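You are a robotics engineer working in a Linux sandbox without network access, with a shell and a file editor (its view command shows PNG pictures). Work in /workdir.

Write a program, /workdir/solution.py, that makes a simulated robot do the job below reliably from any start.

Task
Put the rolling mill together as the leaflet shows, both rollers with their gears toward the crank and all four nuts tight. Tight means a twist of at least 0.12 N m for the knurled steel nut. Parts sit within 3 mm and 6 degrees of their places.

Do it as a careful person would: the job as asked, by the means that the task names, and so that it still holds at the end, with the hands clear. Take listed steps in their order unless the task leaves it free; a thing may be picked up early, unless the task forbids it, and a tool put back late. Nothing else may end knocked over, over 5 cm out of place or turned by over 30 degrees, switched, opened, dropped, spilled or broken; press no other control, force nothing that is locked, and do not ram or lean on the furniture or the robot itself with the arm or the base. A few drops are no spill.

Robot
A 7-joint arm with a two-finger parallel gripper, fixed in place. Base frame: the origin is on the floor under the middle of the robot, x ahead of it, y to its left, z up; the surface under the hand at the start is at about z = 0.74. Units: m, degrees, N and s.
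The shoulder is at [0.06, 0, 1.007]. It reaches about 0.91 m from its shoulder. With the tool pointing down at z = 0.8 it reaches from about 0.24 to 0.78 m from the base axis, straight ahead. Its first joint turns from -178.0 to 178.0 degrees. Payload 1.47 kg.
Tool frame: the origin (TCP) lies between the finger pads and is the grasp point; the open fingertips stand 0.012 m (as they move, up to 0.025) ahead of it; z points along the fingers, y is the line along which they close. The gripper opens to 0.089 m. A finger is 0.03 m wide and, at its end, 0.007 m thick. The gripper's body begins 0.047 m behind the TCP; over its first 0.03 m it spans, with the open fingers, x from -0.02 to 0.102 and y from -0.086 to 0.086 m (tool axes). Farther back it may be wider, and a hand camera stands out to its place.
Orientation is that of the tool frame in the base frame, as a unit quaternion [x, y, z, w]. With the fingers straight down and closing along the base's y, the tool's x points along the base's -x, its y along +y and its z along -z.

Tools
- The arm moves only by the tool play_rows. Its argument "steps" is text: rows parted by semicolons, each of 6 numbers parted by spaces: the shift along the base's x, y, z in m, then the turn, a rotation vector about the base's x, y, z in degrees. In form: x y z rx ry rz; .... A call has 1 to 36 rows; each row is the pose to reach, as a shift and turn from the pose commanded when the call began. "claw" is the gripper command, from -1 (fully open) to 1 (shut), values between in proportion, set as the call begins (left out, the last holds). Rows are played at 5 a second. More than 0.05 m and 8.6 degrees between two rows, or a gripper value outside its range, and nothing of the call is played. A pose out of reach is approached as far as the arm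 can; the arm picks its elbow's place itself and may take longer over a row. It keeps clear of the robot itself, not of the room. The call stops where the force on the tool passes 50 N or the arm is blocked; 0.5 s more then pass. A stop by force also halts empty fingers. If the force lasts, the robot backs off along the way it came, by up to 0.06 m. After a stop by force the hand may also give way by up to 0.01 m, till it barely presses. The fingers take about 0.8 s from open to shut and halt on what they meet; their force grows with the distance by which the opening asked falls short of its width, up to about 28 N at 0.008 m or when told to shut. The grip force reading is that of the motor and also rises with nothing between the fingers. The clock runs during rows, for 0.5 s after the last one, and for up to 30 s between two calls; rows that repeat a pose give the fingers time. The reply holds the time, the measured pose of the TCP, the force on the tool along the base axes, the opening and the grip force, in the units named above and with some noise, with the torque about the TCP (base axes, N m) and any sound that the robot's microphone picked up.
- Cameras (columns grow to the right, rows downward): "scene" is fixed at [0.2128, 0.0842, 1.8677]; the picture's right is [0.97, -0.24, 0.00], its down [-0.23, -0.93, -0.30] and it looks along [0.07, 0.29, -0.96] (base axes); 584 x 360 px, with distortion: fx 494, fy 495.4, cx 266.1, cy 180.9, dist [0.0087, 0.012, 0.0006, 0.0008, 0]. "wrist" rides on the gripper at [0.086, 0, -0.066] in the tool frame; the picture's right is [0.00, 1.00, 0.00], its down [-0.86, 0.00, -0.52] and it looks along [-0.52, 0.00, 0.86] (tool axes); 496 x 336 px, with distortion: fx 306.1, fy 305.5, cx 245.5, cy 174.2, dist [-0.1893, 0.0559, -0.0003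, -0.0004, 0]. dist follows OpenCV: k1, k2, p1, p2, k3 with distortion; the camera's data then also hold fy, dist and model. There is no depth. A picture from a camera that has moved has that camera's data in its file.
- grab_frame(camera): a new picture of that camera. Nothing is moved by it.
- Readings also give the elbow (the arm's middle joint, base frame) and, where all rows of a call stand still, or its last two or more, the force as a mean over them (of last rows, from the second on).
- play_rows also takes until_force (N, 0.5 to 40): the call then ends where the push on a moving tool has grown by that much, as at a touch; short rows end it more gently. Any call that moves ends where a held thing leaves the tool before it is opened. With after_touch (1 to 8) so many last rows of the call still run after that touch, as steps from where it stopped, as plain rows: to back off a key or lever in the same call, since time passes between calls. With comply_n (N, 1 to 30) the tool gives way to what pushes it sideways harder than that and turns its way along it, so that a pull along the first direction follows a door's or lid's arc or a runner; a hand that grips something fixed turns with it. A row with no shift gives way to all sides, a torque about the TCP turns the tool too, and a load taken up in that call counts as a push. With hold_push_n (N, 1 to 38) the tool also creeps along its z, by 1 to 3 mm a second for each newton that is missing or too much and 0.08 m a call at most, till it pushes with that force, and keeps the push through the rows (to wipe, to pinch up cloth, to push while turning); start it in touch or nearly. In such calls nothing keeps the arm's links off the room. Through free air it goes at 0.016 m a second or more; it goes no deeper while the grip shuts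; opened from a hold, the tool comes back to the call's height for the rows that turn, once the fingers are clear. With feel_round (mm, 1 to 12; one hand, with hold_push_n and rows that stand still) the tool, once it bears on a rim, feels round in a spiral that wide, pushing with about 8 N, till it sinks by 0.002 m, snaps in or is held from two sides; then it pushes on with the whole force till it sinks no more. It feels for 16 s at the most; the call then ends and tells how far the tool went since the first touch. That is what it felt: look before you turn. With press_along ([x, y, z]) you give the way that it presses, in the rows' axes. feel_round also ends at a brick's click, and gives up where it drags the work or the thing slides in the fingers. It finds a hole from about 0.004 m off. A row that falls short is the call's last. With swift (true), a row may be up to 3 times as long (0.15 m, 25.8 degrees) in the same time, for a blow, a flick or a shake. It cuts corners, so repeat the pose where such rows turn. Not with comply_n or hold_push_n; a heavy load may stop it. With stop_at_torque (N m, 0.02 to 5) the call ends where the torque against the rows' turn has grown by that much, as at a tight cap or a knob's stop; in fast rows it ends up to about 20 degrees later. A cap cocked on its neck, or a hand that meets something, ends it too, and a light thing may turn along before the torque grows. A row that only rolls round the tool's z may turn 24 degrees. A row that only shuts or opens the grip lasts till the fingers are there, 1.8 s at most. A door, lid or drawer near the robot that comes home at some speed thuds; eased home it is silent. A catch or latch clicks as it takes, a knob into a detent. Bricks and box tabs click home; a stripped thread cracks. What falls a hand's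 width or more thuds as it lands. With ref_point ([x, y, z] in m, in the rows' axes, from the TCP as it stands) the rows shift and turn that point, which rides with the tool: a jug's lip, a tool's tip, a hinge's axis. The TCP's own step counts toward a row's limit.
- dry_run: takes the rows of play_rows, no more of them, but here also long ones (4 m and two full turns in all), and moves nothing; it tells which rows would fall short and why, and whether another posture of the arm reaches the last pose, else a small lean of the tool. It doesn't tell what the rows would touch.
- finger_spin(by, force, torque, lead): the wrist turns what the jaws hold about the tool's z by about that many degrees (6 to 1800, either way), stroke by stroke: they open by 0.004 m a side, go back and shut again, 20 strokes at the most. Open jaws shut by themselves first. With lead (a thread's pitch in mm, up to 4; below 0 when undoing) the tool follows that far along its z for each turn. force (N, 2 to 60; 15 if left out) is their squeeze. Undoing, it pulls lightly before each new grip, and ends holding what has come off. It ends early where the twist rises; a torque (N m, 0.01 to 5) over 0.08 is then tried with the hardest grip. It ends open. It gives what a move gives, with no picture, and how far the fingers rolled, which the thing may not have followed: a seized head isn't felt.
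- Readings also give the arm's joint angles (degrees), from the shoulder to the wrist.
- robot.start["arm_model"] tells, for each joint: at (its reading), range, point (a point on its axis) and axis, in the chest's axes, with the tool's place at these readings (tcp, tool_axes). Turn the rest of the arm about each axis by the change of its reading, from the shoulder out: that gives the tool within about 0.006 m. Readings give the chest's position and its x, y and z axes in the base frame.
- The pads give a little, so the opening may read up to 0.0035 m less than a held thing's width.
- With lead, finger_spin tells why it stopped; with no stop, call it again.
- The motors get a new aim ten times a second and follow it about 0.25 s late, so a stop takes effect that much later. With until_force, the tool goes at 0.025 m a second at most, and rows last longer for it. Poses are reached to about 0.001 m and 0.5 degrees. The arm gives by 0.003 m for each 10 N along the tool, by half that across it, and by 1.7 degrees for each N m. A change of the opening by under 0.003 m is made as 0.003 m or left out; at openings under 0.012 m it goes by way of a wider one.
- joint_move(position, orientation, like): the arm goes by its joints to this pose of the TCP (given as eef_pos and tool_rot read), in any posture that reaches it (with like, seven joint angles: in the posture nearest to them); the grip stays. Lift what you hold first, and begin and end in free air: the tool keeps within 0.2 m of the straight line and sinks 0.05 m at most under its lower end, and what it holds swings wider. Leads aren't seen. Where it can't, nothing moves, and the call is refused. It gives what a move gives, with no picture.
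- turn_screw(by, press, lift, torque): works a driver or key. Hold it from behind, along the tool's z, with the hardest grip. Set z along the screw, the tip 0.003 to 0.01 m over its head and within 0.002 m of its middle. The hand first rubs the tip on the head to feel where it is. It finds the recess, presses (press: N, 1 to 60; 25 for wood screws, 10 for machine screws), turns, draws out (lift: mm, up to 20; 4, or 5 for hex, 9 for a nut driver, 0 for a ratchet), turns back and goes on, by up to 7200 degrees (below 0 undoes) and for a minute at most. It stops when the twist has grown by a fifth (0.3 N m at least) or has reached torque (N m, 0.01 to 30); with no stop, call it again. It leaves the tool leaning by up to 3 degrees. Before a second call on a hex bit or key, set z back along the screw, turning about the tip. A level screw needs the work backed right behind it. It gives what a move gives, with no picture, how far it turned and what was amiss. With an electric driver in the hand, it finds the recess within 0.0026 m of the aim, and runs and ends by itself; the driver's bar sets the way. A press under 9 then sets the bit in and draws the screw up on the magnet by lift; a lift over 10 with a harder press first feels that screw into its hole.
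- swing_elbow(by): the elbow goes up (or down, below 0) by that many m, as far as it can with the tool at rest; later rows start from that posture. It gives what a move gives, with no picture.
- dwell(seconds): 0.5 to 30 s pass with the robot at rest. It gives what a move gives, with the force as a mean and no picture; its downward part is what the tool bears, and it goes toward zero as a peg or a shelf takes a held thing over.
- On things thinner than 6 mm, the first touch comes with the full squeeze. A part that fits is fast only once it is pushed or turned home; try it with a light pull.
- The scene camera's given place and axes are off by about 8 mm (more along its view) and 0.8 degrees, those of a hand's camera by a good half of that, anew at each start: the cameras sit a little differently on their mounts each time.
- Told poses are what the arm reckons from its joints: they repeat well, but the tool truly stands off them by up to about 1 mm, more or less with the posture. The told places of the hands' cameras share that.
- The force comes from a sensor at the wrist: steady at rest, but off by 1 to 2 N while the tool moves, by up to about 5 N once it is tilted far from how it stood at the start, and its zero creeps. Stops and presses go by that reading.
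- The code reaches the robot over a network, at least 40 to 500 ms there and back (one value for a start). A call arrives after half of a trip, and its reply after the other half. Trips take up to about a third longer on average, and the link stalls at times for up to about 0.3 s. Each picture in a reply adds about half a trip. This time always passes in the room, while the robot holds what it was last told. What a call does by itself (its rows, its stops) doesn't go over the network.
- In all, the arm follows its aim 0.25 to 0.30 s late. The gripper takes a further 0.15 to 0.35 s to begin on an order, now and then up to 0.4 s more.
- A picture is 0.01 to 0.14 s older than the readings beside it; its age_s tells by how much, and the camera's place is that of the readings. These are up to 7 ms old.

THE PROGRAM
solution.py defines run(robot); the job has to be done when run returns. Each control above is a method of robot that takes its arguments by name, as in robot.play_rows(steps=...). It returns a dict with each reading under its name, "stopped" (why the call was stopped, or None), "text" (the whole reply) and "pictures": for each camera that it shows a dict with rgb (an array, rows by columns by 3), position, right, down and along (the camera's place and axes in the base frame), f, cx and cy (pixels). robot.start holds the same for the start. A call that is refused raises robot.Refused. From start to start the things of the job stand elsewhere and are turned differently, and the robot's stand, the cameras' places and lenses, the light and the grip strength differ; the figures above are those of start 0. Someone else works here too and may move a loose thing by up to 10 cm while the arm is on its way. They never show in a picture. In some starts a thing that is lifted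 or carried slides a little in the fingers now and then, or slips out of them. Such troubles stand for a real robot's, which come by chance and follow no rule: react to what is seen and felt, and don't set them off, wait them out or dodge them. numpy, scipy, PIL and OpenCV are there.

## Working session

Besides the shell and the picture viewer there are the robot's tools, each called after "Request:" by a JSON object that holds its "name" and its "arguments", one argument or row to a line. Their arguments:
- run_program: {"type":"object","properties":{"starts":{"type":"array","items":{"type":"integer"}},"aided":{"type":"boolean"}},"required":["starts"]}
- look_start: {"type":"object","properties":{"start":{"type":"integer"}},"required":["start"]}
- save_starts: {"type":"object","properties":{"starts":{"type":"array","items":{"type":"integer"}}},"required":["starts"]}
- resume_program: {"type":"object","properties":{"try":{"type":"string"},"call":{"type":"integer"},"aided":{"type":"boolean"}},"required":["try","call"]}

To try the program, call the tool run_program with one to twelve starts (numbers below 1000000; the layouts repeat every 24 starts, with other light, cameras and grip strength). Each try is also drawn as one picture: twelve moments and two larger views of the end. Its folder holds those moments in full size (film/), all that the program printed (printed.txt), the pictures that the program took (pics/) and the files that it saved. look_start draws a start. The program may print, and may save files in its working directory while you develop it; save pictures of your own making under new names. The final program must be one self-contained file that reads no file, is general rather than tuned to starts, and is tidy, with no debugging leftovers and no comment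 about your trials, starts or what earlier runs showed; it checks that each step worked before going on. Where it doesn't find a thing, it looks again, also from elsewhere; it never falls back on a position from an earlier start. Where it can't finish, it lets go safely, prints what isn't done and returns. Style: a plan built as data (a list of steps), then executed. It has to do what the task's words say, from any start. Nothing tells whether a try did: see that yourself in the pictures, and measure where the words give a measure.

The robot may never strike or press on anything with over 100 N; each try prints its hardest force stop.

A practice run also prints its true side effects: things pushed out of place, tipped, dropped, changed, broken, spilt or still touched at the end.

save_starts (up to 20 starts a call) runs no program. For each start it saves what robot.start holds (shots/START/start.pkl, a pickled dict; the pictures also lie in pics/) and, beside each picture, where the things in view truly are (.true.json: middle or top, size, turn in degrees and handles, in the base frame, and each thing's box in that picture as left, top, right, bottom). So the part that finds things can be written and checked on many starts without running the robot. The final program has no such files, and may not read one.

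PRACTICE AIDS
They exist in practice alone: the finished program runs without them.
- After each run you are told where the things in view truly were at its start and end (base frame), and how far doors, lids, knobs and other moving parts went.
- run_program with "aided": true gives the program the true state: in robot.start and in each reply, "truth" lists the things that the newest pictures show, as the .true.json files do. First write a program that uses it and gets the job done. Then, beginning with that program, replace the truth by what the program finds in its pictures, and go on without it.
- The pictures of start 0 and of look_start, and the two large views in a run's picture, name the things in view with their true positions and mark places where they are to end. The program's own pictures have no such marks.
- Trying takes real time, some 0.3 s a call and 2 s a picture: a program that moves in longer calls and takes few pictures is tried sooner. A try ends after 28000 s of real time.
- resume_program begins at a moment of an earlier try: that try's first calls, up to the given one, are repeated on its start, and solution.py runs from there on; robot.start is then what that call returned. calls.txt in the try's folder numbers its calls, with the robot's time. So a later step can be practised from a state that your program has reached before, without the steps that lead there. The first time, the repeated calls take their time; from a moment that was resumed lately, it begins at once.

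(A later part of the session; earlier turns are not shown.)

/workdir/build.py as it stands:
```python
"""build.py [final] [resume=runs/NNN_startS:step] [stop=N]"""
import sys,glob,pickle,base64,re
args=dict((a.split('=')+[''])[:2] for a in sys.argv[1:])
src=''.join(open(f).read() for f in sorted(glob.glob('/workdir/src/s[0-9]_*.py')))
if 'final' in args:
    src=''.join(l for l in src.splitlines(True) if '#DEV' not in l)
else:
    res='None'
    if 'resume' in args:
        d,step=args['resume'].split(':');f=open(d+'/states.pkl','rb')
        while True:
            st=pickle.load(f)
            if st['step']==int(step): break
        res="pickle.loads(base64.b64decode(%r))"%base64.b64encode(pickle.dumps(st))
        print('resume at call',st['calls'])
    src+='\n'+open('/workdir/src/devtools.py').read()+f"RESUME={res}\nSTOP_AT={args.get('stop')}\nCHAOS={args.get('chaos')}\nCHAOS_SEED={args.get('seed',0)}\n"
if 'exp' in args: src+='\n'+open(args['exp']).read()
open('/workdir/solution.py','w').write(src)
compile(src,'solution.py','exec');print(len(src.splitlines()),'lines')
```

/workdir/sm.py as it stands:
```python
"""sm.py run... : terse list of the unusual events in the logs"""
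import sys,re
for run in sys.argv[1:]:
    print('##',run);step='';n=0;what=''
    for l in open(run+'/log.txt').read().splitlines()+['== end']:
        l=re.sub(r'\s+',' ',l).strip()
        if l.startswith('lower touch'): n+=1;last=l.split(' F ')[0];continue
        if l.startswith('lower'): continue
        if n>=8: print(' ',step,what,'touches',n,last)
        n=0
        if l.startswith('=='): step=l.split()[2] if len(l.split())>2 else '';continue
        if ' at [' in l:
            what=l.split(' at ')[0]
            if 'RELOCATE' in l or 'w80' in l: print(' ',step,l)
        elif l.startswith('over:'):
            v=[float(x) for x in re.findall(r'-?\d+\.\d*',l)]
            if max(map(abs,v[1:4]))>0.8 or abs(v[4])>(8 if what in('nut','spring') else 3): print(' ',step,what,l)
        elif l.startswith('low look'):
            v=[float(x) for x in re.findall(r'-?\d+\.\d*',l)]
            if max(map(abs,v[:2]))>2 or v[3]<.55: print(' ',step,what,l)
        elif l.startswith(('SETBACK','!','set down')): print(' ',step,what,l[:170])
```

```bash
cd /workdir && sed -n 43,110p runs/034_start266/log.txt | grep -v "travel\|pic " | cut -c1-130; python sm.py runs/034_start* | grep -v "set down\|RELOCATE" | cut -c1-150
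```

```text
  lower touch h 64.3 entry 79 F [0.  0.2 1.1] aim [-0.32  0.24] off [-0.19  0.03]
  lower touch h 64.4 entry 79 F [-0.2  0.   0.6] aim [-0.32  0.24] off [-0.29  0.13]
  lower touch h 64.6 entry 79 F [0.  0.  0.3] aim [0.08 0.24] off [-0.09  0.33]
  lower touch h 64.6 entry 79 F [ 0.4 -0.2  0.6] aim [-0.2   0.62] off [-0.19  0.23]
  lower touch h 64.4 entry 79 F [ 0.9 -0.9  0.1] aim [-0.65  0.47] off [-0.19  0.23]
  lower touch h 64.4 entry 79 F [0.3 0.1 1.1] aim [-0.65  0.  ] off [-0.49 -0.17]
  lower touch h 64.4 entry 79 F [-0.1 -0.2  0.9] aim [-0.2  -0.15] off [-0.39  0.13]
  lower touch h 64.7 entry 79 F [-0.6 -0.5 -0.1] aim [0.48 0.24] off [0.   0.13]
  lower touch h 64.3 entry 79 F [-0.4 -0.6 -0.1] aim [0.24 0.8 ] off [-0.19  0.12]
  lower touch h 64.7 entry 79 F [-0.3 -0.6  0.3] aim [-0.32  1.04] off [-0.19  0.23]
  lower touch h 64.5 entry 79 F [ 0.8 -1.   0.2] aim [-0.89  0.8 ] off [-0.3   0.53]
  lower touch h 64.5 entry 79 F [ 0.7 -1.   0.4] aim [-1.12  0.24] off [-0.29  0.22]
  lower touch h 64.3 entry 79 F [ 0.5 -0.1  1.2] aim [-0.89 -0.33] off [-0.79 -0.27]
  lower touch h 63.9 entry 79 F [0.2 0.1 0.1] aim [-0.32 -0.56] off [-0.5   0.13]
  lower touch h 64.3 entry 79 F [0.2 0.  0.9] aim [ 0.24 -0.33] off [-0.19  0.12]
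  lower touch h 64.6 entry 79 F [-0.5 -0.5  0.2] aim [0.98 0.24] off [0.01 0.23]
  lower touch h 64.5 entry 79 F [-2.3 -2.2  1. ] aim [0.73 1.  ] off [0.2  0.23]
  lower touch h 64.3 entry 79 F [ 0.4 -0.7  0.3] aim [-0.04  0.48] off [-0.19  0.42]
  lower touch h 64.6 entry 79 F [ 1.2 -2.2  0.1] aim [-0.54  1.41] off [-0.09  0.13]
  lower touch h 64.4 entry 79 F [ 0.5 -0.5  0.4] aim [-0.26  0.61] off [-0.2   0.33]
  lower touch h 64.2 entry 79 F [ 1.  -1.   0.1] aim [-1.3   0.42] off [-0.29  0.12]
  lower touch h 64.3 entry 79 F [ 0.2 -0.2  1.1] aim [-1.05 -0.35] off [-0.99 -0.67]
  lower touch h 64.3 entry 79 F [ 0.  -0.2  0.9] aim [-0.4  -0.82] off [-0.4  -0.27]
  lower touch h 63.9 entry 79 F [0.4 0.2 0. ] aim [ 0.4  -0.82] off [ 0.51 -0.88]
  lower touch h 64.6 entry 79 F [-0.4 -0.6 -0.1] aim [ 1.05 -0.35] off [ 0.81 -0.87]
  lower touch h 64.3 entry 79 F [-2.1 -1.8  0.6] aim [1.9  0.42] off [ 1.3  -0.87]
  lower touch h 64.8 entry 79 F [-0.4 -0.4  0.3] aim [ 1.4  -0.13] off [ 1.21 -0.58]
  lower touch h 64.6 entry 79 F [-2.1 -1.9  0.9] aim [1.94 1.28] off [ 1.11 -0.47]
  lower touch h 64.3 entry 79 F [-2.5 -2.4  1.1] aim [1.05 0.95] off [0.3  0.23]
  lower touch h 65.0 entry 79 F [ 0.5 -0.6 -0.5] aim [-0.05  0.53] off [-0.09  0.42]
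  lower touch h 64.2 entry 79 F [ 1.4 -2.2 -0.1] aim [-1.46  1.07] off [-0.09  0.63]
  lower touch h 64.1 entry 79 F [ 1.2 -1.   0. ] aim [-1.31  0.08] off [-0.1   0.33]
  lower touch h 64.1 entry 79 F [ 0.2 -0.1  1. ] aim [-1.18 -0.61] off [-0.79 -0.28]
  lower touch h 64.3 entry 79 F [1.1 0.9 0.9] aim [-1.72 -2.02] off [-0.99 -1.17]
  lower touch h 64.4 entry 79 F [0.7 0.7 1.1] aim [-0.77 -2.27] off [ 0.   -1.77]
  lower touch h 64.2 entry 79 F [0.4 0.2 0.7] aim [ 0.18 -2.02] off [ 0.51 -1.38]
  lower touch h 64.4 entry 79 F [0.2 0.2 0.8] aim [ 0.88 -1.32] off [ 0.91 -0.97]
  SETBACK the tall bearing does not go down to its seat
  set down h 0.3
 seated 4 at 0: 0.27 above: 0.23 h 77
   ex_02_013 tall bearing [-175.  109.] rest 1.35 z13 tilt0 | askew none | true None
tall bearing at [-175.  108.   13.] tilt 0 direct w20/28 lean 15/15
 low look [ 0.01 -0.58  0.  ] score 1.17
 gripped w 20.0 F [-0.21 -0.54  0.71] in hand [-0.23 -0.14  0.09]
 over: w 20.0 slid [0.08 0.   0.08] turn -0.0
## runs/034_start120
  3 tall bearing ! 135 joint_move the held thing left the tool; the commanded pose is now the measured one []
  3 tall bearing SETBACK the arm was stopped: the held thing left the tool; the commanded pose is now the measured one
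  3 tall bearing ! 245 play_rows stopped in row 7: the held thing left the tool; the commanded pose is now the measured one []
  3 tall bearing SETBACK the arm was stopped: stopped in row 7: the held thing left the tool; the commanded pose is now the measured one
  3 tall bearing ! 314 play_rows stopped in row 18: the held thing left the tool; the commanded pose is now the measured one []
  3 tall bearing ! 359 play_rows stopped in row 13: the held thing left the tool; the commanded pose is now the measured one []
  5 spring over: w 14.8 slid [0.01 0. 0.05] turn -15.9
  10 low bearing touches 9 lower touch h 3.2 entry 60
  15 nut over: w 20.3 slid [1.63 0. 1.54] turn 0.9
  16 nut over: w 20.3 slid [ 2.07 -0. 2.55] turn 10.9
  16 nut touches 47 lower touch h 2.9 entry 5
  16 nut SETBACK the nut does not go down to its seat
  16 nut over: w 20.3 slid [ 0.68 -0. 0.84] turn 4.0
  18 nut over: w 20.3 slid [0.81 0. 0.85] turn -3.4
  19 small gear over: w 17.7 slid [0.84 0. 0.59] turn 5.7
## runs/034_start125
  3 tall bearing ! 124 play_rows stopped in row 8: the held thing left the tool; the commanded pose is now the measured one []
  3 tall bearing SETBACK the arm was stopped: stopped in row 8: the held thing left the tool; the commanded pose is now the measured one
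  12 bearing cap ! 598 play_rows stopped in row 5: the held thing left the tool; the commanded pose is now the measured one []
  12 bearing cap SETBACK the arm was stopped: stopped in row 5: the held thing left the tool; the commanded pose is now the measured one
  14 bridge touches 14 lower touch h 1.1 entry 26
  16 nut over: w 20.5 slid [ 0.73 -0. 0.87] turn 3.8
## runs/034_start264
  5 spring over: w 14.8 slid [-0.08 -0. -0.05] turn -11.8
  19 small gear over: w 18.0 slid [-0.15 -0. 0.03] turn -4.1
  20 small gear over: w 17.7 slid [ 0.13 -0. 0.03] turn 3.3
## runs/034_start265
  2 tall bearing touches 11 lower touch h 63.7 entry 79
  3 tall bearing touches 17 lower touch h 64.6 entry 79
  5 spring touches 14 lower touch h 62.6 entry 77
  6 spring touches 14 lower touch h 1.0 entry 68
  8 spring touches 17 lower touch h 62.6 entry 77
  10 low bearing touches 33 lower touch h 0.7 entry 60
  12 bearing cap touches 15 lower touch h 17.7 entry 32
  14 bridge touches 12 lower touch h 1.1 entry 26
  19 small gear touches 17 lower touch h 0.6 entry 26
## runs/034_start266
  2 tall bearing touches 41 lower touch h 64.4 entry 79
  2 tall bearing SETBACK the tall bearing does not go down to its seat
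  5 spring over: w 15.2 slid [ 0.02 -0. 0.05] turn -9.4
  19 small gear over: w 18.0 slid [-0.91 -0. -0.59] turn -5.6
  20 small gear over: w 18.0 slid [0.05 0. 0.04] turn 3.5
## runs/034_start267
  2 tall bearing low look [-1.7 2.93 0. ] score 0.00
  2 tall bearing SETBACK the tall bearing is not where it was
  5 spring touches 10 lower touch h 62.5 entry 77
  6 spring ! 349 joint_move the held thing left the tool; the commanded pose is now the measured one []
  6 spring SETBACK the arm was stopped: the held thing left the tool; the commanded pose is now the measured one
  13 bearing cap over: w 20.0 slid [0.99 0. 0.96] turn 1.4
  15 nut over: w 20.3 slid [ 0.84 -0. 0.65] turn -7.6
  15 nut touches 38 lower touch h 3.1 entry 5
  15 nut SETBACK the nut does not go down to its seat
  16 nut over: w 20.3 slid [ 0.64 -0. 0.81] turn 5.2
  17 nut over: w 20.9 slid [ 1.06 -0. 0.94] turn 6.8
  19 small gear over: w 17.7 slid [-1.1 -0. -0.72] turn -7.8
  20 small gear over: w 18.0 slid [-1.07 -0. -0.66] turn -8.6
## runs/034_start268
  11 roller low look [-2.19 -0.31 0. ] score 0.99
  12 bearing cap touches 11 lower touch h 14.5 entry 29
  20 small gear over: w 17.9 slid [-0.18 0. -0.01] turn -3.7
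## runs/034_start270
  19 small gear over: w 17.2 slid [-1.02 -0. -0.63] turn -8.3
## runs/034_start271
  6 spring SETBACK the jaws did not get the spring
  17 nut over: w 20.8 slid [ 0.99 -0. 0.83] turn 1.9
  19 small gear over: w 17.3 slid [-0.01 0. 0.11] turn -4.0
## runs/034_start272
## runs/034_start273
  13 bearing cap ! 576 play_rows stopped in row 10: the held thing left the tool; the commanded pose is now the measured one []
  13 bearing cap SETBACK the arm was stopped: stopped in row 10: the held thing left the tool; the commanded pose is now the measured one
  13 bearing cap at [-377. -25. 10.] tilt 90 direct w80/88 lean 45/45
  13 bearing cap over: w 80.1 slid [ 1.96 -0. 2.1 ] turn 2.4
  16 nut over: w 20.3 slid [-1.42 -0. -1.12] turn -10.4
  21 large gear ! 1205 play_rows stopped in row 8: the held thing left the tool; the commanded pose is now the measured one []
  21 large gear SETBACK the arm was stopped: stopped in row 8: the held thing left the tool; the commanded pose is now the measured one
## runs/034_start275
  2 tall bearing ! 80 play_rows stopped in row 6: the held thing left the tool; the commanded pose is now the measured one []
  2 tall bearing SETBACK the arm was stopped: stopped in row 6: the held thing left the tool; the commanded pose is now the measured one
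  2 tall bearing at [-330. -185. 10.] tilt 90 direct w80/88 lean 45/45
  12 bearing cap ! 659 joint_move the held thing left the tool; the commanded pose is now the measured one []
  12 bearing cap SETBACK the arm was stopped: the held thing left the tool; the commanded pose is now the measured one
  12 bearing cap at [-240. -6. 10.] tilt 90 direct w80/88 lean 45/45
  12 bearing cap over: w 79.9 slid [ 0.2 -0. 0.2] turn 3.2
  16 nut ! 1010 joint_move the held thing left the tool; the commanded pose is now the measured one []
  16 nut SETBACK the arm was stopped: the held thing left the tool; the commanded pose is now the measured one
  16 nut ! 1080 play_rows stopped in row 3: the held thing left the tool; the commanded pose is now the measured one []
  16 nut SETBACK the arm was stopped: stopped in row 3: the held thing left the tool; the commanded pose is now the measured one
  16 nut over: w 20.9 slid [-2.07 -0. -1.72] turn -14.7
  19 small gear over: w 18.0 slid [-1. -0. -0.57] turn -6.1
```

```bash
cd /workdir && awk '/== step 3/,/== step 4/' runs/034_start120/log.txt | grep -v "travel\|pic " | cut -c1-170
```

```text
== step 3 fit a tall bearing call 116 clock 252.0 real 481
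tall bearing at [-354. -227.   13.] tilt 0 direct w20/28 lean 0/0
 low look [ 0.35 -0.67  0.  ] score 1.10
 gripped w 19.9 F [-0.04  0.02  1.31] in hand [-0.16  0.23  0.08]
      ! 135 joint_move the held thing left the tool; the commanded pose is now the measured one []
  SETBACK the arm was stopped: the held thing left the tool; the commanded pose is now the measured one
   ex_03_015 tall bearing [-226.  -63.] rest 0.75 z10 tilt90 | askew 1.05 z19 tilt89 | true None
tall bearing at [-226.  -64.   19.] tilt 89 RELOCATE(90) w80/88 lean 13/0
 low look [ 0.39 -0.51  0.  ] score 1.10
 gripped w 80.0 F [-0.3   2.02  0.26] in hand [-1.28  0.32  0.35]
  set down h -0.0
   ex_03_022 tall bearing [ 165. -140.] rest 1.28 z10 tilt90 | askew none | true None
tall bearing at [ 165. -139.   10.] tilt 90 RELOCATE(90) w80/88 lean 0/0
 low look [-0.51 -0.68  0.  ] score 1.16
 gripped w 80.0 F [-0.06  1.22  0.58] in hand [-0.2   0.24  0.31]
      ! 245 play_rows stopped in row 7: the held thing left the tool; the commanded pose is now the measured one []
  SETBACK the arm was stopped: stopped in row 7: the held thing left the tool; the commanded pose is now the measured one
   ex_03_030 tall bearing [ 166. -137.] rest 1.27 z10 tilt90 | askew none | true None
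tall bearing at [ 166. -137.   10.] tilt 90 RELOCATE(90) w80/88 lean 15/15
 low look [-0.6  -0.49  0.  ] score 1.17
 gripped w 80.0 F [-0.05  0.38  0.55] in hand [-0.77  0.24  0.29]
      ! 314 play_rows stopped in row 18: the held thing left the tool; the commanded pose is now the measured one []
  set down h 27.1
   ex_03_037 tall bearing [ 165. -140.] rest 1.38 z10 tilt90 | askew none | true None
tall bearing at [ 165. -137.   10.] tilt 90 RELOCATE(0) w80/88 lean 60/30
 low look [ 0.01 -0.73  0.  ] score 1.05
 gripped w 80.0 F [-1.3   0.6   3.32] in hand [-0.28  0.24  0.86]
      ! 359 play_rows stopped in row 13: the held thing left the tool; the commanded pose is now the measured one []
  set down h 18.0
   ex_03_044 tall bearing [ 165. -140.] rest 1.35 z13 tilt0 | askew none | true None
tall bearing at [ 181. -140.   13.] tilt 0 direct w20/28 lean 15/15
 low look [-0.33 -0.32  0.  ] score 1.18
 gripped w 19.9 F [0.12 0.2  0.61] in hand [-0.14  0.31 -0.5 ]
 over: w 19.9 slid [ 0.07 -0.    0.07] turn 0.1
 mill seen [-0.26  0.04] share 0.87
  lower free h 56.1 entry 79 F [-0.2  0.2  0. ] aim [0. 0.] off [ 0.38 -0.35]
  lower free h 3.7 entry 79 F [0.  0.2 0.3] aim [0. 0.] off [ 0.18 -0.25]
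  lower free h -1.4 entry 79 F [-0.5 -0.2  2.4] aim [0. 0.] off [ 0.28 -0.25]
 seated 4 at 0: 1.39 above: 0.80 h 26
== step 4 lay in the lower roller call 419 clock 1022.5 real 1482
```

View /workdir/runs/034_start120/film.png

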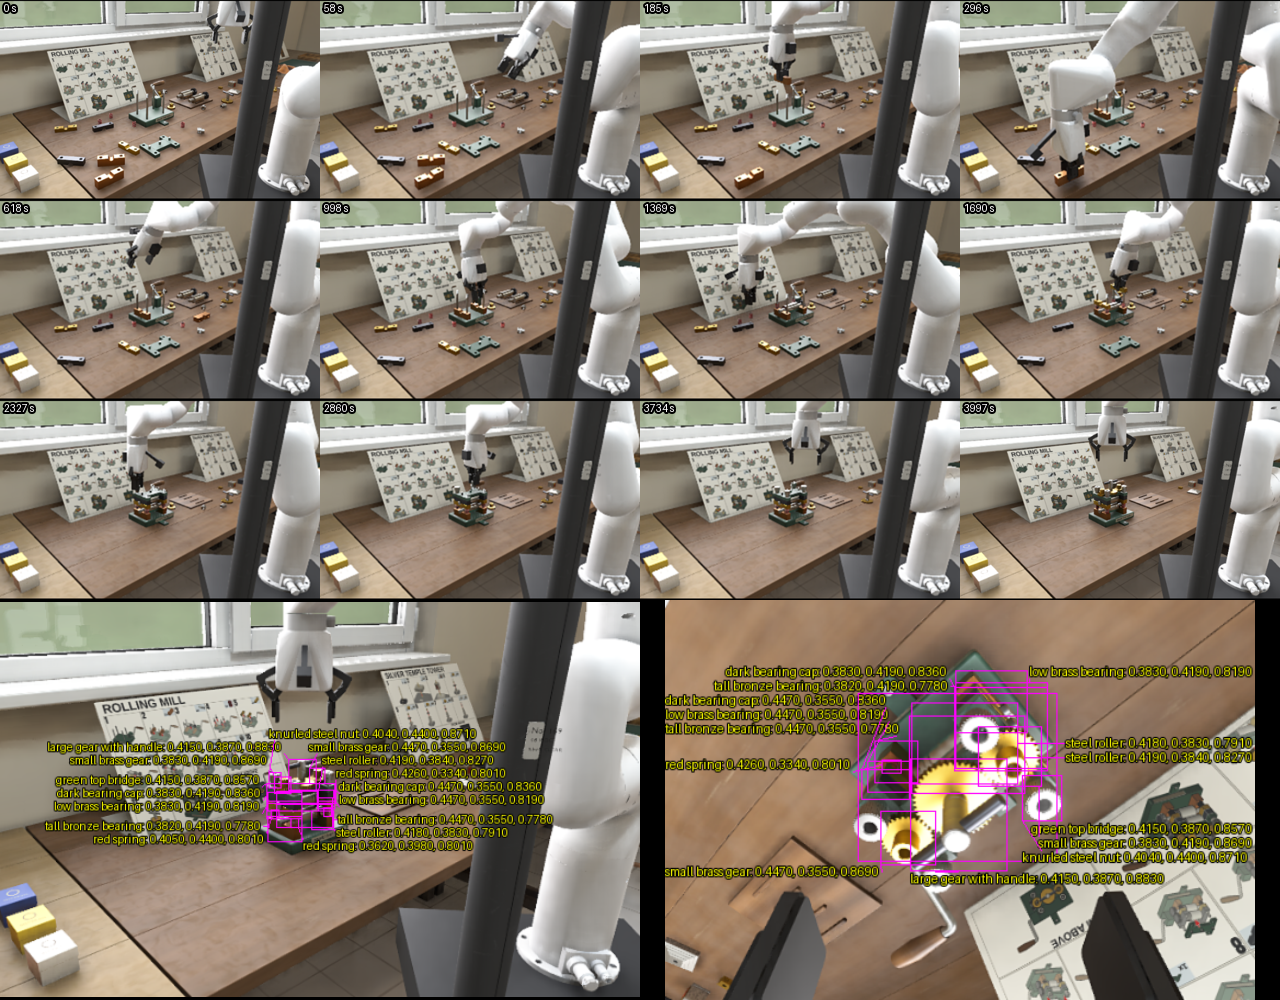

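```bash
cd /workdir && python build.py final && python lint.py; awk 'length>120' solution.py | wc -l; grep -n "DEV\|log(\|dev_\|truth\|open(" solution.py; md5sum solution.py; cp solution.py final_v11.py
```

```text
1827 lines
unused in edges {'eye'}
unused in hides {'eye'}
unused in edges {'eye'}
undefined set()
0
592:    red, green, blue = np.moveaxis(np.log((cv2.GaussianBlur(rgb, (0, 0), 0.7) + 10) / (wood + 10)), 2, 0)
836:                    found.append((abs(np.log(area / usual)) + view.slant(spot) / 30, spot))
cb4a31a8944507b89687983d1f736301  solution.py
```

Request:
{"name": "run_program", "arguments": {
  "starts": [12,13,14,15,16,17,18,19,20,21,22,23]
}}

```text
start 12: the program ran to its end; ended at 3798 s after 1457 calls; force stops 0; side effects: none; picture: runs/035_start12/film.png
truly, at the start (base frame, m): tall bronze bearing middle [0.328, 0.645, 0.753], turned 165.0 degrees; low brass bearing middle [0.367, 0.364, 0.748], turned 149.0 degrees; dark bearing cap middle [0.199, 0.592, 0.749], turned -74.0 degrees; tall bronze bearing middle [0.403, 0.584, 0.753], turned 44.0 degrees; low brass bearing middle [0.403, 0.477, 0.748], turned 94.0 degrees; dark bearing cap middle [0.268, 0.522, 0.749], turned 61.0 degrees; steel roller middle [0.732, 0.202, 0.765], turned 43.0 degrees; steel roller middle [0.784, 0.254, 0.765], turned 43.0 degrees; red spring middle [0.41, 0.676, 0.75], turned -106.0 degrees; red spring middle [0.46, 0.319, 0.75], turned 41.0 degrees; red spring middle [0.345, 0.55, 0.75], turned -106.0 degrees; red spring middle [0.482, 0.505, 0.75], turned -151.0 degrees; green top bridge middle [0.594, 0.304, 0.752], turned 37.0 degrees; small brass gear middle [0.648, 0.433, 0.752], turned -138.0 degrees; small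 brass gear middle [0.684, 0.363, 0.752], turned -49.0 degrees; large gear with handle middle [0.419, 0.253, 0.766], turned -81.0 degrees
truly, at the end (base frame, m): tall bronze bearing middle [0.553, 0.39, 0.778], turned 135.0 degrees; low brass bearing middle [0.553, 0.39, 0.819], turned 135.0 degrees; dark bearing cap middle [0.553, 0.39, 0.836], turned -45.0 degrees; tall bronze bearing middle [0.489, 0.455, 0.778], turned -45.0 degrees; low brass bearing middle [0.489, 0.455, 0.819], turned 135.0 degrees; dark bearing cap middle [0.489, 0.454, 0.836], turned -45.0 degrees; steel roller middle [0.525, 0.419, 0.827], turned 47.0 degrees; steel roller middle [0.525, 0.419, 0.791], turned -135.0 degrees; red spring middle [0.573, 0.412, 0.801], turned 25.0 degrees; green top bridge middle [0.521, 0.422, 0.857], turned -45.0 degrees; small brass gear middle [0.648, 0.433, 0.752], turned -138.0 degrees; small brass gear middle [0.489, 0.453, 0.869], turned -123.0 degrees; large gear with handle middle [0.419, 0.253, 0.766], turned -81.0 degrees; knurled steel nut middle [0.468, 0.433, 0.871], turned 135.0 degrees; knurled steel nut middle [0.51, 0.475, 0.871], turned -44.0 degrees; knurled steel nut middle [0.574, 0.412, 0.871], turned -120.0 degrees
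Trying to screw on a nut: the nut is not where it was.
Trying to screw on a nut: the nut does not go down to its seat.
Trying to fit a small gear: something is in the way of the small gear.
Trying to fit a small gear: something is in the way of the small gear.
Trying to fit a small gear: there is no small gear that the hand can bring to its place.
Trying to fit a small gear: something is in the way of the small gear.
Trying to fit a small gear: something is in the way of the small gear.
Trying to fit a small gear: something is in the way to the small gear.
Trying to fit a small gear: something is in the way of the small gear.
Trying to fit a small gear: something is in the way to the small gear.
Not done: fit a small gear; fit the large gear.

start 13: the program ran to its end; ended at 2936 s after 1264 calls; force stops 0; side effects: none; picture: runs/035_start13/film.png
truly, at the start (base frame, m): tall bronze bearing middle [0.48, 0.294, 0.753], turned -87.0 degrees; low brass bearing middle [0.463, 0.164, 0.748], turned -11.0 degrees; dark bearing cap middle [0.465, 0.056, 0.749], turned -20.0 degrees; tall bronze bearing middle [0.316, 0.161, 0.753], turned -8.0 degrees; low brass bearing middle [0.53, 0.198, 0.748], turned -147.0 degrees; dark bearing cap middle [0.556, 0.058, 0.749], turned -7.0 degrees; steel roller middle [0.51, -0.425, 0.765], turned -2.0 degrees; steel roller middle [0.584, -0.425, 0.765], turned -2.0 degrees; red spring middle [0.623, 0.137, 0.75], turned 92.0 degrees; red spring middle [0.394, 0.277, 0.75], turned 133.0 degrees; red spring middle [0.394, 0.098, 0.75], turned 40.0 degrees; red spring middle [0.454, -0.085, 0.75], turned -57.0 degrees; green top bridge middle [0.339, -0.075, 0.752], turned 171.0 degrees; small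 brass gear middle [0.348, -0.327, 0.752], turned 50.0 degrees; small brass gear middle [0.488, -0.236, 0.752], turned 75.0 degrees; large gear with handle middle [0.313, -0.215, 0.766], turned -98.0 degrees
truly, at the end (base frame, m): tall bronze bearing middle [0.517, -0.165, 0.778], turned -90.0 degrees; low brass bearing middle [0.517, -0.074, 0.819], turned -90.0 degrees; dark bearing cap middle [0.517, -0.075, 0.836], turned -89.0 degrees; tall bronze bearing middle [0.517, -0.074, 0.778], turned -90.0 degrees; low brass bearing middle [0.517, -0.166, 0.819], turned -90.0 degrees; dark bearing cap middle [0.517, -0.165, 0.836], turned -90.0 degrees; steel roller middle [0.517, -0.125, 0.791], turned 179.0 degrees; steel roller middle [0.517, -0.125, 0.827], turned 178.0 degrees; red spring middle [0.487, -0.165, 0.801], turned 86.0 degrees; green top bridge middle [0.517, -0.119, 0.857], turned 90.0 degrees; small brass gear middle [0.518, -0.164, 0.869], turned 79.0 degrees; small brass gear middle [0.517, -0.075, 0.869], turned 149.0 degrees; large gear with handle middle [0.517, -0.12, 0.883], turned -90.0 degrees; knurled steel nut middle [0.547, -0.165, 0.871], turned -16.0 degrees; knurled steel nut middle [0.547, -0.075, 0.871], turned 31.0 degrees; knurled steel nut middle [0.487, -0.165, 0.871], turned 15.0 degrees
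Trying to screw on a nut: the nut does not go down to its seat.
The rolling mill is together.

start 14: the program ran to its end; ended at 2590 s after 1133 calls; force stops 0; side effects: none; picture: runs/035_start14/film.png
truly, at the start (base frame, m): tall bronze bearing middle [0.164, 0.514, 0.753], turned 33.0 degrees; low brass bearing middle [0.351, 0.449, 0.748], turned -37.0 degrees; dark bearing cap middle [0.392, 0.378, 0.749], turned 41.0 degrees; tall bronze bearing middle [0.478, 0.46, 0.753], turned 88.0 degrees; low brass bearing middle [0.628, 0.26, 0.748], turned 168.0 degrees; dark bearing cap middle [0.328, 0.682, 0.749], turned -82.0 degrees; steel roller middle [0.696, 0.096, 0.765], turned 43.0 degrees; steel roller middle [0.749, 0.148, 0.765], turned 43.0 degrees; red spring middle [0.399, 0.58, 0.75], turned -53.0 degrees; red spring middle [0.288, 0.62, 0.75], turned 3.0 degrees; red spring middle [0.229, 0.331, 0.75], turned -150.0 degrees; red spring middle [0.229, 0.418, 0.75], turned -173.0 degrees; green top bridge middle [0.3, 0.245, 0.752], turned -158.0 degrees; small brass gear middle [0.779, 0.241, 0.752], turned -172.0 degrees; small brass gear middle [0.676, -0.02, 0.752], turned -148.0 degrees; large gear with handle middle [0.407, 0.158, 0.766], turned -67.0 degrees
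truly, at the end (base frame, m): tall bronze bearing middle [0.517, 0.284, 0.778], turned -45.0 degrees; low brass bearing middle [0.517, 0.284, 0.819], turned -45.0 degrees; dark bearing cap middle [0.454, 0.348, 0.836], turned -45.0 degrees; tall bronze bearing middle [0.453, 0.348, 0.778], turned 135.0 degrees; low brass bearing middle [0.453, 0.349, 0.819], turned -45.0 degrees; dark bearing cap middle [0.517, 0.284, 0.836], turned -45.0 degrees; steel roller middle [0.489, 0.313, 0.791], turned -137.0 degrees; steel roller middle [0.489, 0.313, 0.827], turned -148.0 degrees; red spring middle [0.496, 0.264, 0.801], turned -27.0 degrees; green top bridge middle [0.486, 0.316, 0.857], turned 135.0 degrees; small brass gear middle [0.454, 0.348, 0.869], turned -142.0 degrees; small brass gear middle [0.518, 0.285, 0.869], turned -103.0 degrees; large gear with handle middle [0.486, 0.316, 0.883], turned 135.0 degrees; knurled steel nut middle [0.475, 0.369, 0.871], turned 121.0 degrees; knurled steel nut middle [0.496, 0.263, 0.871], turned -60.0 degrees; knurled steel nut middle [0.539, 0.306, 0.871], turned -119.0 degrees
Trying to fit a spring: the jaws did not get the spring.
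The rolling mill is together.

start 15: the program ran to its end; ended at 2880 s after 1131 calls; force stops 0; side effects: none; picture: runs/035_start15/film.png
truly, at the start (base frame, m): tall bronze bearing middle [0.355, 0.544, 0.753], turned 23.0 degrees; low brass bearing middle [0.213, 0.559, 0.748], turned -153.0 degrees; dark bearing cap middle [0.379, 0.64, 0.749], turned 81.0 degrees; tall bronze bearing middle [0.44, 0.435, 0.753], turned -124.0 degrees; low brass bearing middle [0.485, 0.567, 0.748], turned 99.0 degrees; dark bearing cap middle [0.22, 0.454, 0.749], turned 45.0 degrees; steel roller middle [0.732, 0.131, 0.765], turned 43.0 degrees; steel roller middle [0.784, 0.183, 0.765], turned 43.0 degrees; red spring middle [0.176, 0.34, 0.75], turned 156.0 degrees; red spring middle [0.342, 0.407, 0.75], turned -91.0 degrees; red spring middle [0.206, 0.374, 0.75], turned -129.0 degrees; red spring middle [0.25, 0.599, 0.75], turned -49.0 degrees; green top bridge middle [0.351, 0.297, 0.752], turned 40.0 degrees; small brass gear middle [0.554, 0.047, 0.752], turned 138.0 degrees; small brass gear middle [0.537, 0.208, 0.752], turned -32.0 degrees; large gear with handle middle [0.431, 0.18, 0.766], turned 14.0 degrees
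truly, at the end (base frame, m): tall bronze bearing middle [0.553, 0.32, 0.778], turned -45.0 degrees; low brass bearing middle [0.554, 0.32, 0.819], turned 135.0 degrees; dark bearing cap middle [0.553, 0.32, 0.836], turned 135.0 degrees; tall bronze bearing middle [0.489, 0.384, 0.778], turned 135.0 degrees; low brass bearing middle [0.489, 0.384, 0.819], turned 135.0 degrees; dark bearing cap middle [0.489, 0.384, 0.836], turned -45.0 degrees; steel roller middle [0.525, 0.349, 0.827], turned -138.0 degrees; steel roller middle [0.525, 0.349, 0.791], turned -135.0 degrees; red spring middle [0.532, 0.299, 0.801], turned -78.0 degrees; green top bridge middle [0.522, 0.352, 0.857], turned -45.0 degrees; small brass gear middle [0.553, 0.32, 0.869], turned -177.0 degrees; small brass gear middle [0.49, 0.384, 0.869], turned -32.0 degrees; large gear with handle middle [0.522, 0.352, 0.883], turned -45.0 degrees; knurled steel nut middle [0.51, 0.405, 0.871], turned 136.0 degrees; knurled steel nut middle [0.574, 0.341, 0.871], turned -44.0 degrees; knurled steel nut middle [0.468, 0.362, 0.871], turned 124.0 degrees
The rolling mill is together.

start 16: the program ran to its end; ended at 2751 s after 1156 calls; force stops 0; side effects: none; picture: runs/035_start16/film.png
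truly, at the start (base frame, m): tall bronze bearing middle [0.078, 0.606, 0.753], turned -131.0 degrees; low brass bearing middle [0.138, 0.508, 0.748], turned 43.0 degrees; dark bearing cap middle [0.352, 0.429, 0.749], turned -145.0 degrees; tall bronze bearing middle [0.247, 0.737, 0.753], turned -55.0 degrees; low brass bearing middle [0.31, 0.686, 0.748], turned 71.0 degrees; dark bearing cap middle [0.302, 0.543, 0.749], turned 26.0 degrees; steel roller middle [0.661, 0.202, 0.765], turned 43.0 degrees; steel roller middle [0.713, 0.254, 0.765], turned 43.0 degrees; red spring middle [0.262, 0.609, 0.75], turned 119.0 degrees; red spring middle [0.464, 0.538, 0.75], turned 46.0 degrees; red spring middle [0.354, 0.584, 0.75], turned 31.0 degrees; red spring middle [0.209, 0.492, 0.75], turned 42.0 degrees; green top bridge middle [0.234, 0.411, 0.752], turned 47.0 degrees; small brass gear middle [0.788, 0.352, 0.752], turned 102.0 degrees; small brass gear middle [0.565, 0.085, 0.752], turned 138.0 degrees; large gear with handle middle [0.469, 0.26, 0.766], turned -135.0 degrees
truly, at the end (base frame, m): tall bronze bearing middle [0.418, 0.454, 0.778], turned 135.0 degrees; low brass bearing middle [0.483, 0.39, 0.819], turned -45.0 degrees; dark bearing cap middle [0.418, 0.455, 0.836], turned 135.0 degrees; tall bronze bearing middle [0.482, 0.39, 0.778], turned -45.0 degrees; low brass bearing middle [0.418, 0.455, 0.819], turned 135.0 degrees; dark bearing cap middle [0.482, 0.391, 0.836], turned -45.0 degrees; steel roller middle [0.453, 0.418, 0.791], turned -136.0 degrees; steel roller middle [0.454, 0.419, 0.827], turned -138.0 degrees; red spring middle [0.461, 0.369, 0.801], turned 8.0 degrees; green top bridge middle [0.45, 0.423, 0.857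], turned 135.0 degrees; small brass gear middle [0.482, 0.391, 0.869], turned 117.0 degrees; small brass gear middle [0.418, 0.454, 0.869], turned 167.0 degrees; large gear with handle middle [0.45, 0.423, 0.883], turned -45.0 degrees; knurled steel nut middle [0.461, 0.369, 0.871], turned 63.0 degrees; knurled steel nut middle [0.397, 0.433, 0.871], turned 165.0 degrees; knurled steel nut middle [0.44, 0.475, 0.871], turned 138.0 degrees
Trying to fit a tall bearing: the tall bearing is not where it was.
The rolling mill is together.

start 17: the program ran to its end; ended at 3316 s after 1440 calls; force stops 0; side effects: none; picture: runs/035_start17/film.png
truly, at the start (base frame, m): tall bronze bearing middle [0.572, 0.453, 0.753], turned -145.0 degrees; low brass bearing middle [0.433, 0.367, 0.748], turned 135.0 degrees; dark bearing cap middle [0.365, 0.401, 0.749], turned -76.0 degrees; tall bronze bearing middle [0.139, 0.42, 0.753], turned -121.0 degrees; low brass bearing middle [0.247, 0.408, 0.748], turned 133.0 degrees; dark bearing cap middle [0.409, 0.564, 0.749], turned -173.0 degrees; steel roller middle [0.767, 0.096, 0.765], turned 43.0 degrees; steel roller middle [0.819, 0.148, 0.765], turned 43.0 degrees; red spring middle [0.381, 0.642, 0.75], turned 17.0 degrees; red spring middle [0.299, 0.252, 0.75], turned -100.0 degrees; red spring middle [0.219, 0.3, 0.75], turned -64.0 degrees; red spring middle [0.185, 0.44, 0.75], turned 143.0 degrees; green top bridge middle [0.419, 0.221, 0.752], turned -53.0 degrees; small brass gear middle [0.362, 0.305, 0.752], turned 122.0 degrees; small brass gear middle [0.592, 0.039, 0.752], turned 100.0 degrees; large gear with handle middle [0.606, 0.152, 0.766], turned 142.0 degrees
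truly, at the end (base frame, m): tall bronze bearing middle [0.525, 0.349, 0.778], turned 135.0 degrees; low brass bearing middle [0.525, 0.349, 0.819], turned 135.0 degrees; dark bearing cap middle [0.525, 0.349, 0.836], turned -45.0 degrees; tall bronze bearing middle [0.589, 0.285, 0.778], turned 135.0 degrees; low brass bearing middle [0.589, 0.285, 0.819], turned 135.0 degrees; dark bearing cap middle [0.588, 0.285, 0.836], turned 135.0 degrees; steel roller middle [0.56, 0.314, 0.827], turned -143.0 degrees; steel roller middle [0.56, 0.314, 0.791], turned -135.0 degrees; red spring middle [0.567, 0.264, 0.801], turned 118.0 degrees; green top bridge middle [0.557, 0.317, 0.857], turned -45.0 degrees; small brass gear middle [0.525, 0.349, 0.869], turned 111.0 degrees; small brass gear middle [0.589, 0.285, 0.869], turned 129.0 degrees; large gear with handle middle [0.557, 0.317, 0.883], turned 134.0 degrees; knurled steel nut middle [0.567, 0.263, 0.871], turned -166.0 degrees; knurled steel nut middle [0.609, 0.306, 0.871], turned -106.0 degrees; knurled steel nut middle [0.503, 0.327, 0.871], turned 60.0 degrees
Trying to fit a low bearing: the arm was stopped: the held thing left the tool; the commanded pose is now the measured one.
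Trying to screw on a nut: the arm was stopped: stopped in row 9: the held thing left the tool; the commanded pose is now the measured one.
The rolling mill is together.

start 18: the program ran to its end; ended at 2677 s after 1082 calls; force stops 0; side effects: none; picture: runs/035_start18/film.png
truly, at the start (base frame, m): tall bronze bearing middle [0.235, 0.501, 0.753], turned 137.0 degrees; low brass bearing middle [0.194, 0.41, 0.748], turned 26.0 degrees; dark bearing cap middle [0.364, 0.464, 0.749], turned -3.0 degrees; tall bronze bearing middle [0.413, 0.591, 0.753], turned -37.0 degrees; low brass bearing middle [0.324, 0.693, 0.748], turned -167.0 degrees; dark bearing cap middle [0.113, 0.576, 0.749], turned 92.0 degrees; steel roller middle [0.696, 0.166, 0.765], turned 43.0 degrees; steel roller middle [0.749, 0.219, 0.765], turned 43.0 degrees; red spring middle [0.251, 0.369, 0.75], turned -98.0 degrees; red spring middle [0.227, 0.58, 0.75], turned 65.0 degrees; red spring middle [0.469, 0.503, 0.75], turned 9.0 degrees; red spring middle [0.588, 0.158, 0.75], turned -70.0 degrees; green top bridge middle [0.364, 0.275, 0.752], turned -123.0 degrees; small brass gear middle [0.791, 0.293, 0.752], turned 80.0 degrees; small brass gear middle [0.634, 0.083, 0.752], turned -90.0 degrees; large gear with handle middle [0.779, 0.424, 0.766], turned 62.0 degrees
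truly, at the end (base frame, m): tall bronze bearing middle [0.517, 0.354, 0.778], turned 135.0 degrees; low brass bearing middle [0.453, 0.419, 0.819], turned -45.0 degrees; dark bearing cap middle [0.454, 0.418, 0.836], turned -45.0 degrees; tall bronze bearing middle [0.453, 0.419, 0.778], turned -45.0 degrees; low brass bearing middle [0.517, 0.354, 0.819], turned 135.0 degrees; dark bearing cap middle [0.517, 0.354, 0.836], turned 135.0 degrees; steel roller middle [0.489, 0.383, 0.827], turned -138.0 degrees; steel roller middle [0.489, 0.383, 0.791], turned -136.0 degrees; red spring middle [0.496, 0.334, 0.801], turned 39.0 degrees; green top bridge middle [0.485, 0.387, 0.857], turned 135.0 degrees; small brass gear middle [0.454, 0.419, 0.869], turned 108.0 degrees; small brass gear middle [0.517, 0.355, 0.869], turned -75.0 degrees; large gear with handle middle [0.485, 0.386, 0.883], turned -45.0 degrees; knurled steel nut middle [0.539, 0.376, 0.871], turned 135.0 degrees; knurled steel nut middle [0.433, 0.398, 0.871], turned -91.0 degrees; knurled steel nut middle [0.475, 0.44, 0.871], turned -30.0 degrees
The rolling mill is together.

start 19: the program ran to its end; ended at 3433 s after 1457 calls; force stops 0; side effects: none; picture: runs/035_start19/film.png
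truly, at the start (base frame, m): tall bronze bearing middle [0.428, 0.201, 0.753], turned 163.0 degrees; low brass bearing middle [0.555, 0.482, 0.748], turned -13.0 degrees; dark bearing cap middle [0.333, 0.298, 0.749], turned -22.0 degrees; tall bronze bearing middle [0.189, 0.44, 0.753], turned 41.0 degrees; low brass bearing middle [0.244, 0.508, 0.748], turned 117.0 degrees; dark bearing cap middle [0.425, 0.726, 0.749], turned -109.0 degrees; steel roller middle [0.732, 0.131, 0.765], turned 43.0 degrees; steel roller middle [0.784, 0.183, 0.765], turned 43.0 degrees; red spring middle [0.311, 0.56, 0.75], turned 53.0 degrees; red spring middle [0.384, 0.401, 0.75], turned -145.0 degrees; red spring middle [0.331, 0.639, 0.75], turned -147.0 degrees; red spring middle [0.461, 0.485, 0.75], turned 166.0 degrees; green top bridge middle [0.578, 0.14, 0.752], turned 119.0 degrees; small brass gear middle [0.725, -0.02, 0.752], turned 8.0 degrees; small brass gear middle [0.663, -0.085, 0.752], turned 152.0 degrees; large gear with handle middle [0.643, 0.396, 0.766], turned -67.0 degrees
truly, at the end (base frame, m): tall bronze bearing middle [0.489, 0.384, 0.778], turned 135.0 degrees; low brass bearing middle [0.489, 0.384, 0.819], turned -45.0 degrees; dark bearing cap middle [0.49, 0.384, 0.836], turned -45.0 degrees; tall bronze bearing middle [0.554, 0.32, 0.778], turned -45.0 degrees; low brass bearing middle [0.554, 0.32, 0.819], turned 135.0 degrees; dark bearing cap middle [0.554, 0.32, 0.836], turned 135.0 degrees; steel roller middle [0.525, 0.349, 0.791], turned -136.0 degrees; steel roller middle [0.526, 0.348, 0.827], turned -139.0 degrees; red spring middle [0.531, 0.299, 0.801], turned -168.0 degrees; green top bridge middle [0.522, 0.352,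 0.857], turned 135.0 degrees; small brass gear middle [0.49, 0.384, 0.869], turned 38.0 degrees; small brass gear middle [0.554, 0.321, 0.869], turned -162.0 degrees; large gear with handle middle [0.522, 0.352, 0.883], turned 135.0 degrees; knurled steel nut middle [0.51, 0.405, 0.871], turned -30.0 degrees; knurled steel nut middle [0.532, 0.299, 0.871], turned 121.0 degrees; knurled steel nut middle [0.574, 0.341, 0.871], turned -46.0 degrees
Trying to fit a tall bearing: the tall bearing is not where it was.
Trying to fit a low bearing: the arm was stopped: the held thing left the tool; the commanded pose is now the measured one.
Trying to fit a small gear: the arm was stopped: stopped in row 4: the held thing left the tool; the commanded pose is now the measured one.
The rolling mill is together.

start 20: the program ran to its end; ended at 2660 s after 1184 calls; force stops 0; side effects: none; picture: runs/035_start20/film.png
truly, at the start (base frame, m): tall bronze bearing middle [0.445, -0.102, 0.753], turned 135.0 degrees; low brass bearing middle [0.309, 0.216, 0.748], turned -123.0 degrees; dark bearing cap middle [0.55, -0.074, 0.749], turned -95.0 degrees; tall bronze bearing middle [0.613, 0.109, 0.753], turned 55.0 degrees; low brass bearing middle [0.543, 0.015, 0.748], turned 3.0 degrees; dark bearing cap middle [0.458, 0.011, 0.749], turned -29.0 degrees; steel roller middle [0.51, -0.475, 0.765], turned -2.0 degrees; steel roller middle [0.584, -0.475, 0.765], turned -2.0 degrees; red spring middle [0.625, -0.029, 0.75], turned 118.0 degrees; red spring middle [0.491, 0.092, 0.75], turned -152.0 degrees; red spring middle [0.394, 0.161, 0.75], turned 29.0 degrees; red spring middle [0.368, 0.07, 0.75], turned -149.0 degrees; green top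 bridge middle [0.348, -0.116, 0.752], turned -91.0 degrees; small brass gear middle [0.575, -0.644, 0.752], turned 0.0 degrees; small brass gear middle [0.485, -0.311, 0.752], turned -57.0 degrees; large gear with handle middle [0.327, -0.565, 0.766], turned 15.0 degrees
truly, at the end (base frame, m): tall bronze bearing middle [0.517, -0.215, 0.778], turned -90.0 degrees; low brass bearing middle [0.517, -0.216, 0.819], turned -90.0 degrees; dark bearing cap middle [0.518, -0.126, 0.836], turned 90.0 degrees; tall bronze bearing middle [0.517, -0.124, 0.778], turned 90.0 degrees; low brass bearing middle [0.517, -0.124, 0.819], turned -90.0 degrees; dark bearing cap middle [0.517, -0.215, 0.836], turned -90.0 degrees; steel roller middle [0.517, -0.175, 0.827], turned 178.0 degrees; steel roller middle [0.517, -0.175, 0.791], turned 179.0 degrees; red spring middle [0.487, -0.216, 0.801], turned 0.0 degrees; green top bridge middle [0.517, -0.17, 0.857], turned -91.0 degrees; small brass gear middle [0.517, -0.215, 0.869], turned 45.0 degrees; small brass gear middle [0.517, -0.125, 0.869], turned -28.0 degrees; large gear with handle middle [0.517, -0.171, 0.883], turned -90.0 degrees; knurled steel nut middle [0.547, -0.215, 0.871], turned -164.0 degrees; knurled steel nut middle [0.487, -0.215, 0.871], turned -164.0 degrees; knurled steel nut middle [0.547, -0.125, 0.871], turned -166.0 degrees
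Trying to fit a tall bearing: the tall bearing slid in the jaws.
The rolling mill is together.

start 21: the program ran to its end; ended at 2774 s after 1137 calls; force stops 0; side effects: none; picture: runs/035_start21/film.png
truly, at the start (base frame, m): tall bronze bearing middle [0.071, 0.424, 0.753], turned 79.0 degrees; low brass bearing middle [0.011, 0.517, 0.748], turned 162.0 degrees; dark bearing cap middle [0.18, 0.54, 0.749], turned 134.0 degrees; tall bronze bearing middle [0.352, 0.6, 0.753], turned -135.0 degrees; low brass bearing middle [0.284, 0.733, 0.748], turned -128.0 degrees; dark bearing cap middle [0.193, 0.669, 0.749], turned 20.0 degrees; steel roller middle [0.59, 0.202, 0.765], turned 43.0 degrees; steel roller middle [0.643, 0.254, 0.765], turned 43.0 degrees; red spring middle [0.406, 0.516, 0.75], turned 10.0 degrees; red spring middle [0.199, 0.487, 0.75], turned 19.0 degrees; red spring middle [0.122, 0.469, 0.75], turned 140.0 degrees; red spring middle [0.112, 0.717, 0.75], turned 28.0 degrees; green top bridge middle [0.239, 0.382, 0.752], turned 127.0 degrees; small brass gear middle [0.445, 0.071, 0.752], turned -157.0 degrees; small brass gear middle [0.414, 0.128, 0.752], turned -112.0 degrees; large gear with handle middle [0.311, 0.487, 0.766], turned -135.0 degrees
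truly, at the end (base frame, m): tall bronze bearing middle [0.412, 0.391, 0.778], turned -45.0 degrees; low brass bearing middle [0.412, 0.39, 0.819], turned 135.0 degrees; dark bearing cap middle [0.348, 0.455, 0.836], turned 135.0 degrees; tall bronze bearing middle [0.348, 0.455, 0.778], turned 135.0 degrees; low brass bearing middle [0.348, 0.455, 0.819], turned -45.0 degrees; dark bearing cap middle [0.411, 0.391, 0.836], turned -45.0 degrees; steel roller middle [0.383, 0.419, 0.791], turned -136.0 degrees; steel roller middle [0.383, 0.419, 0.827], turned -138.0 degrees; red spring middle [0.39, 0.37, 0.801], turned 107.0 degrees; green top bridge middle [0.38, 0.423, 0.857], turned 135.0 degrees; small brass gear middle [0.411, 0.391, 0.869], turned -112.0 degrees; small brass gear middle [0.348, 0.455, 0.869], turned -67.0 degrees; large gear with handle middle [0.38, 0.422, 0.883], turned 135.0 degrees; knurled steel nut middle [0.39, 0.369, 0.871], turned -90.0 degrees; knurled steel nut middle [0.327, 0.433, 0.871], turned -149.0 degrees; knurled steel nut middle [0.369, 0.475, 0.871], turned 119.0 degrees
The rolling mill is together.

start 22: the program ran to its end; ended at 3170 s after 1412 calls; force stops 0; side effects: none; picture: runs/035_start22/film.png
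truly, at the start (base frame, m): tall bronze bearing middle [0.593, 0.097, 0.753], turned -151.0 degrees; low brass bearing middle [0.459, 0.065, 0.748], turned -86.0 degrees; dark bearing cap middle [0.68, -0.033, 0.749], turned -53.0 degrees; tall bronze bearing middle [0.449, 0.003, 0.753], turned -101.0 degrees; low brass bearing middle [0.54, 0.188, 0.748], turned 94.0 degrees; dark bearing cap middle [0.665, 0.192, 0.749], turned 168.0 degrees; steel roller middle [0.56, -0.475, 0.765], turned -2.0 degrees; steel roller middle [0.634, -0.475, 0.765], turned -2.0 degrees; red spring middle [0.454, 0.226, 0.75], turned -160.0 degrees; red spring middle [0.589, -0.037, 0.75], turned 0.0 degrees; red spring middle [0.342, 0.123, 0.75], turned 136.0 degrees; red spring middle [0.391, -0.289, 0.75], turned -77.0 degrees; green top bridge middle [0.683, -0.204, 0.752], turned 80.0 degrees; small brass gear middle [0.504, -0.584, 0.752], turned -52.0 degrees; small brass gear middle [0.428, -0.437, 0.752], turned 98.0 degrees; large gear with handle middle [0.523, -0.334, 0.766], turned 120.0 degrees
truly, at the end (base frame, m): tall bronze bearing middle [0.567, -0.215, 0.778], turned -90.0 degrees; low brass bearing middle [0.568, -0.125, 0.819], turned -90.0 degrees; dark bearing cap middle [0.568, -0.126, 0.836], turned -90.0 degrees; tall bronze bearing middle [0.567, -0.124, 0.778], turned -90.0 degrees; low brass bearing middle [0.568, -0.216, 0.819], turned 90.0 degrees; dark bearing cap middle [0.568, -0.215, 0.836], turned 90.0 degrees; steel roller middle [0.567, -0.175, 0.791], turned 179.0 degrees; steel roller middle [0.568, -0.175, 0.827], turned 176.0 degrees; red spring middle [0.537, -0.215, 0.801], turned 177.0 degrees; green top bridge middle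 [0.567, -0.171, 0.857], turned -90.0 degrees; small brass gear middle [0.568, -0.216, 0.869], turned 6.0 degrees; small brass gear middle [0.568, -0.126, 0.869], turned 129.0 degrees; large gear with handle middle [0.568, -0.171, 0.883], turned 90.0 degrees; knurled steel nut middle [0.597, -0.215, 0.871], turned 29.0 degrees; knurled steel nut middle [0.537, -0.215, 0.871], turned 120.0 degrees; knurled steel nut middle [0.537, -0.125, 0.871], turned -174.0 degrees
The rolling mill is together.

start 23: the program ran to its end; ended at 2663 s after 1114 calls; force stops 0; side effects: none; picture: runs/035_start23/film.png
truly, at the start (base frame, m): tall bronze bearing middle [0.135, 0.438, 0.753], turned 69.0 degrees; low brass bearing middle [0.531, 0.477, 0.748], turned 91.0 degrees; dark bearing cap middle [0.374, 0.316, 0.749], turned 118.0 degrees; tall bronze bearing middle [0.338, 0.677, 0.753], turned 145.0 degrees; low brass bearing middle [0.394, 0.554, 0.748], turned 74.0 degrees; dark bearing cap middle [0.395, 0.431, 0.749], turned 171.0 degrees; steel roller middle [0.732, 0.131, 0.765], turned 43.0 degrees; steel roller middle [0.784, 0.183, 0.765], turned 43.0 degrees; red spring middle [0.325, 0.48, 0.75], turned -170.0 degrees; red spring middle [0.203, 0.455, 0.75], turned -34.0 degrees; red spring middle [0.296, 0.531, 0.75], turned 171.0 degrees; green top bridge middle [0.429, 0.24, 0.752], turned 37.0 degrees; small brass gear middle [0.739, 0.012, 0.752], turned -154.0 degrees; small brass gear middle [0.463, 0.103, 0.752], turned -165.0 degrees; large gear with handle middle [0.538, 0.171, 0.766], turned -31.0 degrees; knurled steel nut middle [0.256, 0.368, 0.75], turned -136.0 degrees
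truly, at the end (base frame, m): tall bronze bearing middle [0.553, 0.319, 0.778], turned -45.0 degrees; low brass bearing middle [0.488, 0.384, 0.819], turned 135.0 degrees; dark bearing cap middle [0.489, 0.383, 0.836], turned 135.0 degrees; tall bronze bearing middle [0.489, 0.384, 0.778], turned 135.0 degrees; low brass bearing middle [0.553, 0.319, 0.819], turned 135.0 degrees; dark bearing cap middle [0.553, 0.319, 0.836], turned 135.0 degrees; steel roller middle [0.525, 0.348, 0.791], turned -136.0 degrees; steel roller middle [0.524, 0.348, 0.827], turned -138.0 degrees; red spring middle [0.532, 0.298, 0.801], turned -167.0 degrees; green top bridge middle [0.522, 0.352, 0.857], turned -45.0 degrees; small brass gear middle [0.553, 0.32, 0.869], turned -123.0 degrees; small brass gear middle [0.49, 0.383, 0.869], turned -150.0 degrees; large gear with handle middle [0.522, 0.351, 0.883], turned -45.0 degrees; knurled steel nut middle [0.574, 0.341, 0.871], turned 135.0 degrees; knurled steel nut middle [0.532, 0.299, 0.871], turned -40.0 degrees; knurled steel nut middle [0.51, 0.405, 0.871], turned 135.0 degrees
The rolling mill is together.
```

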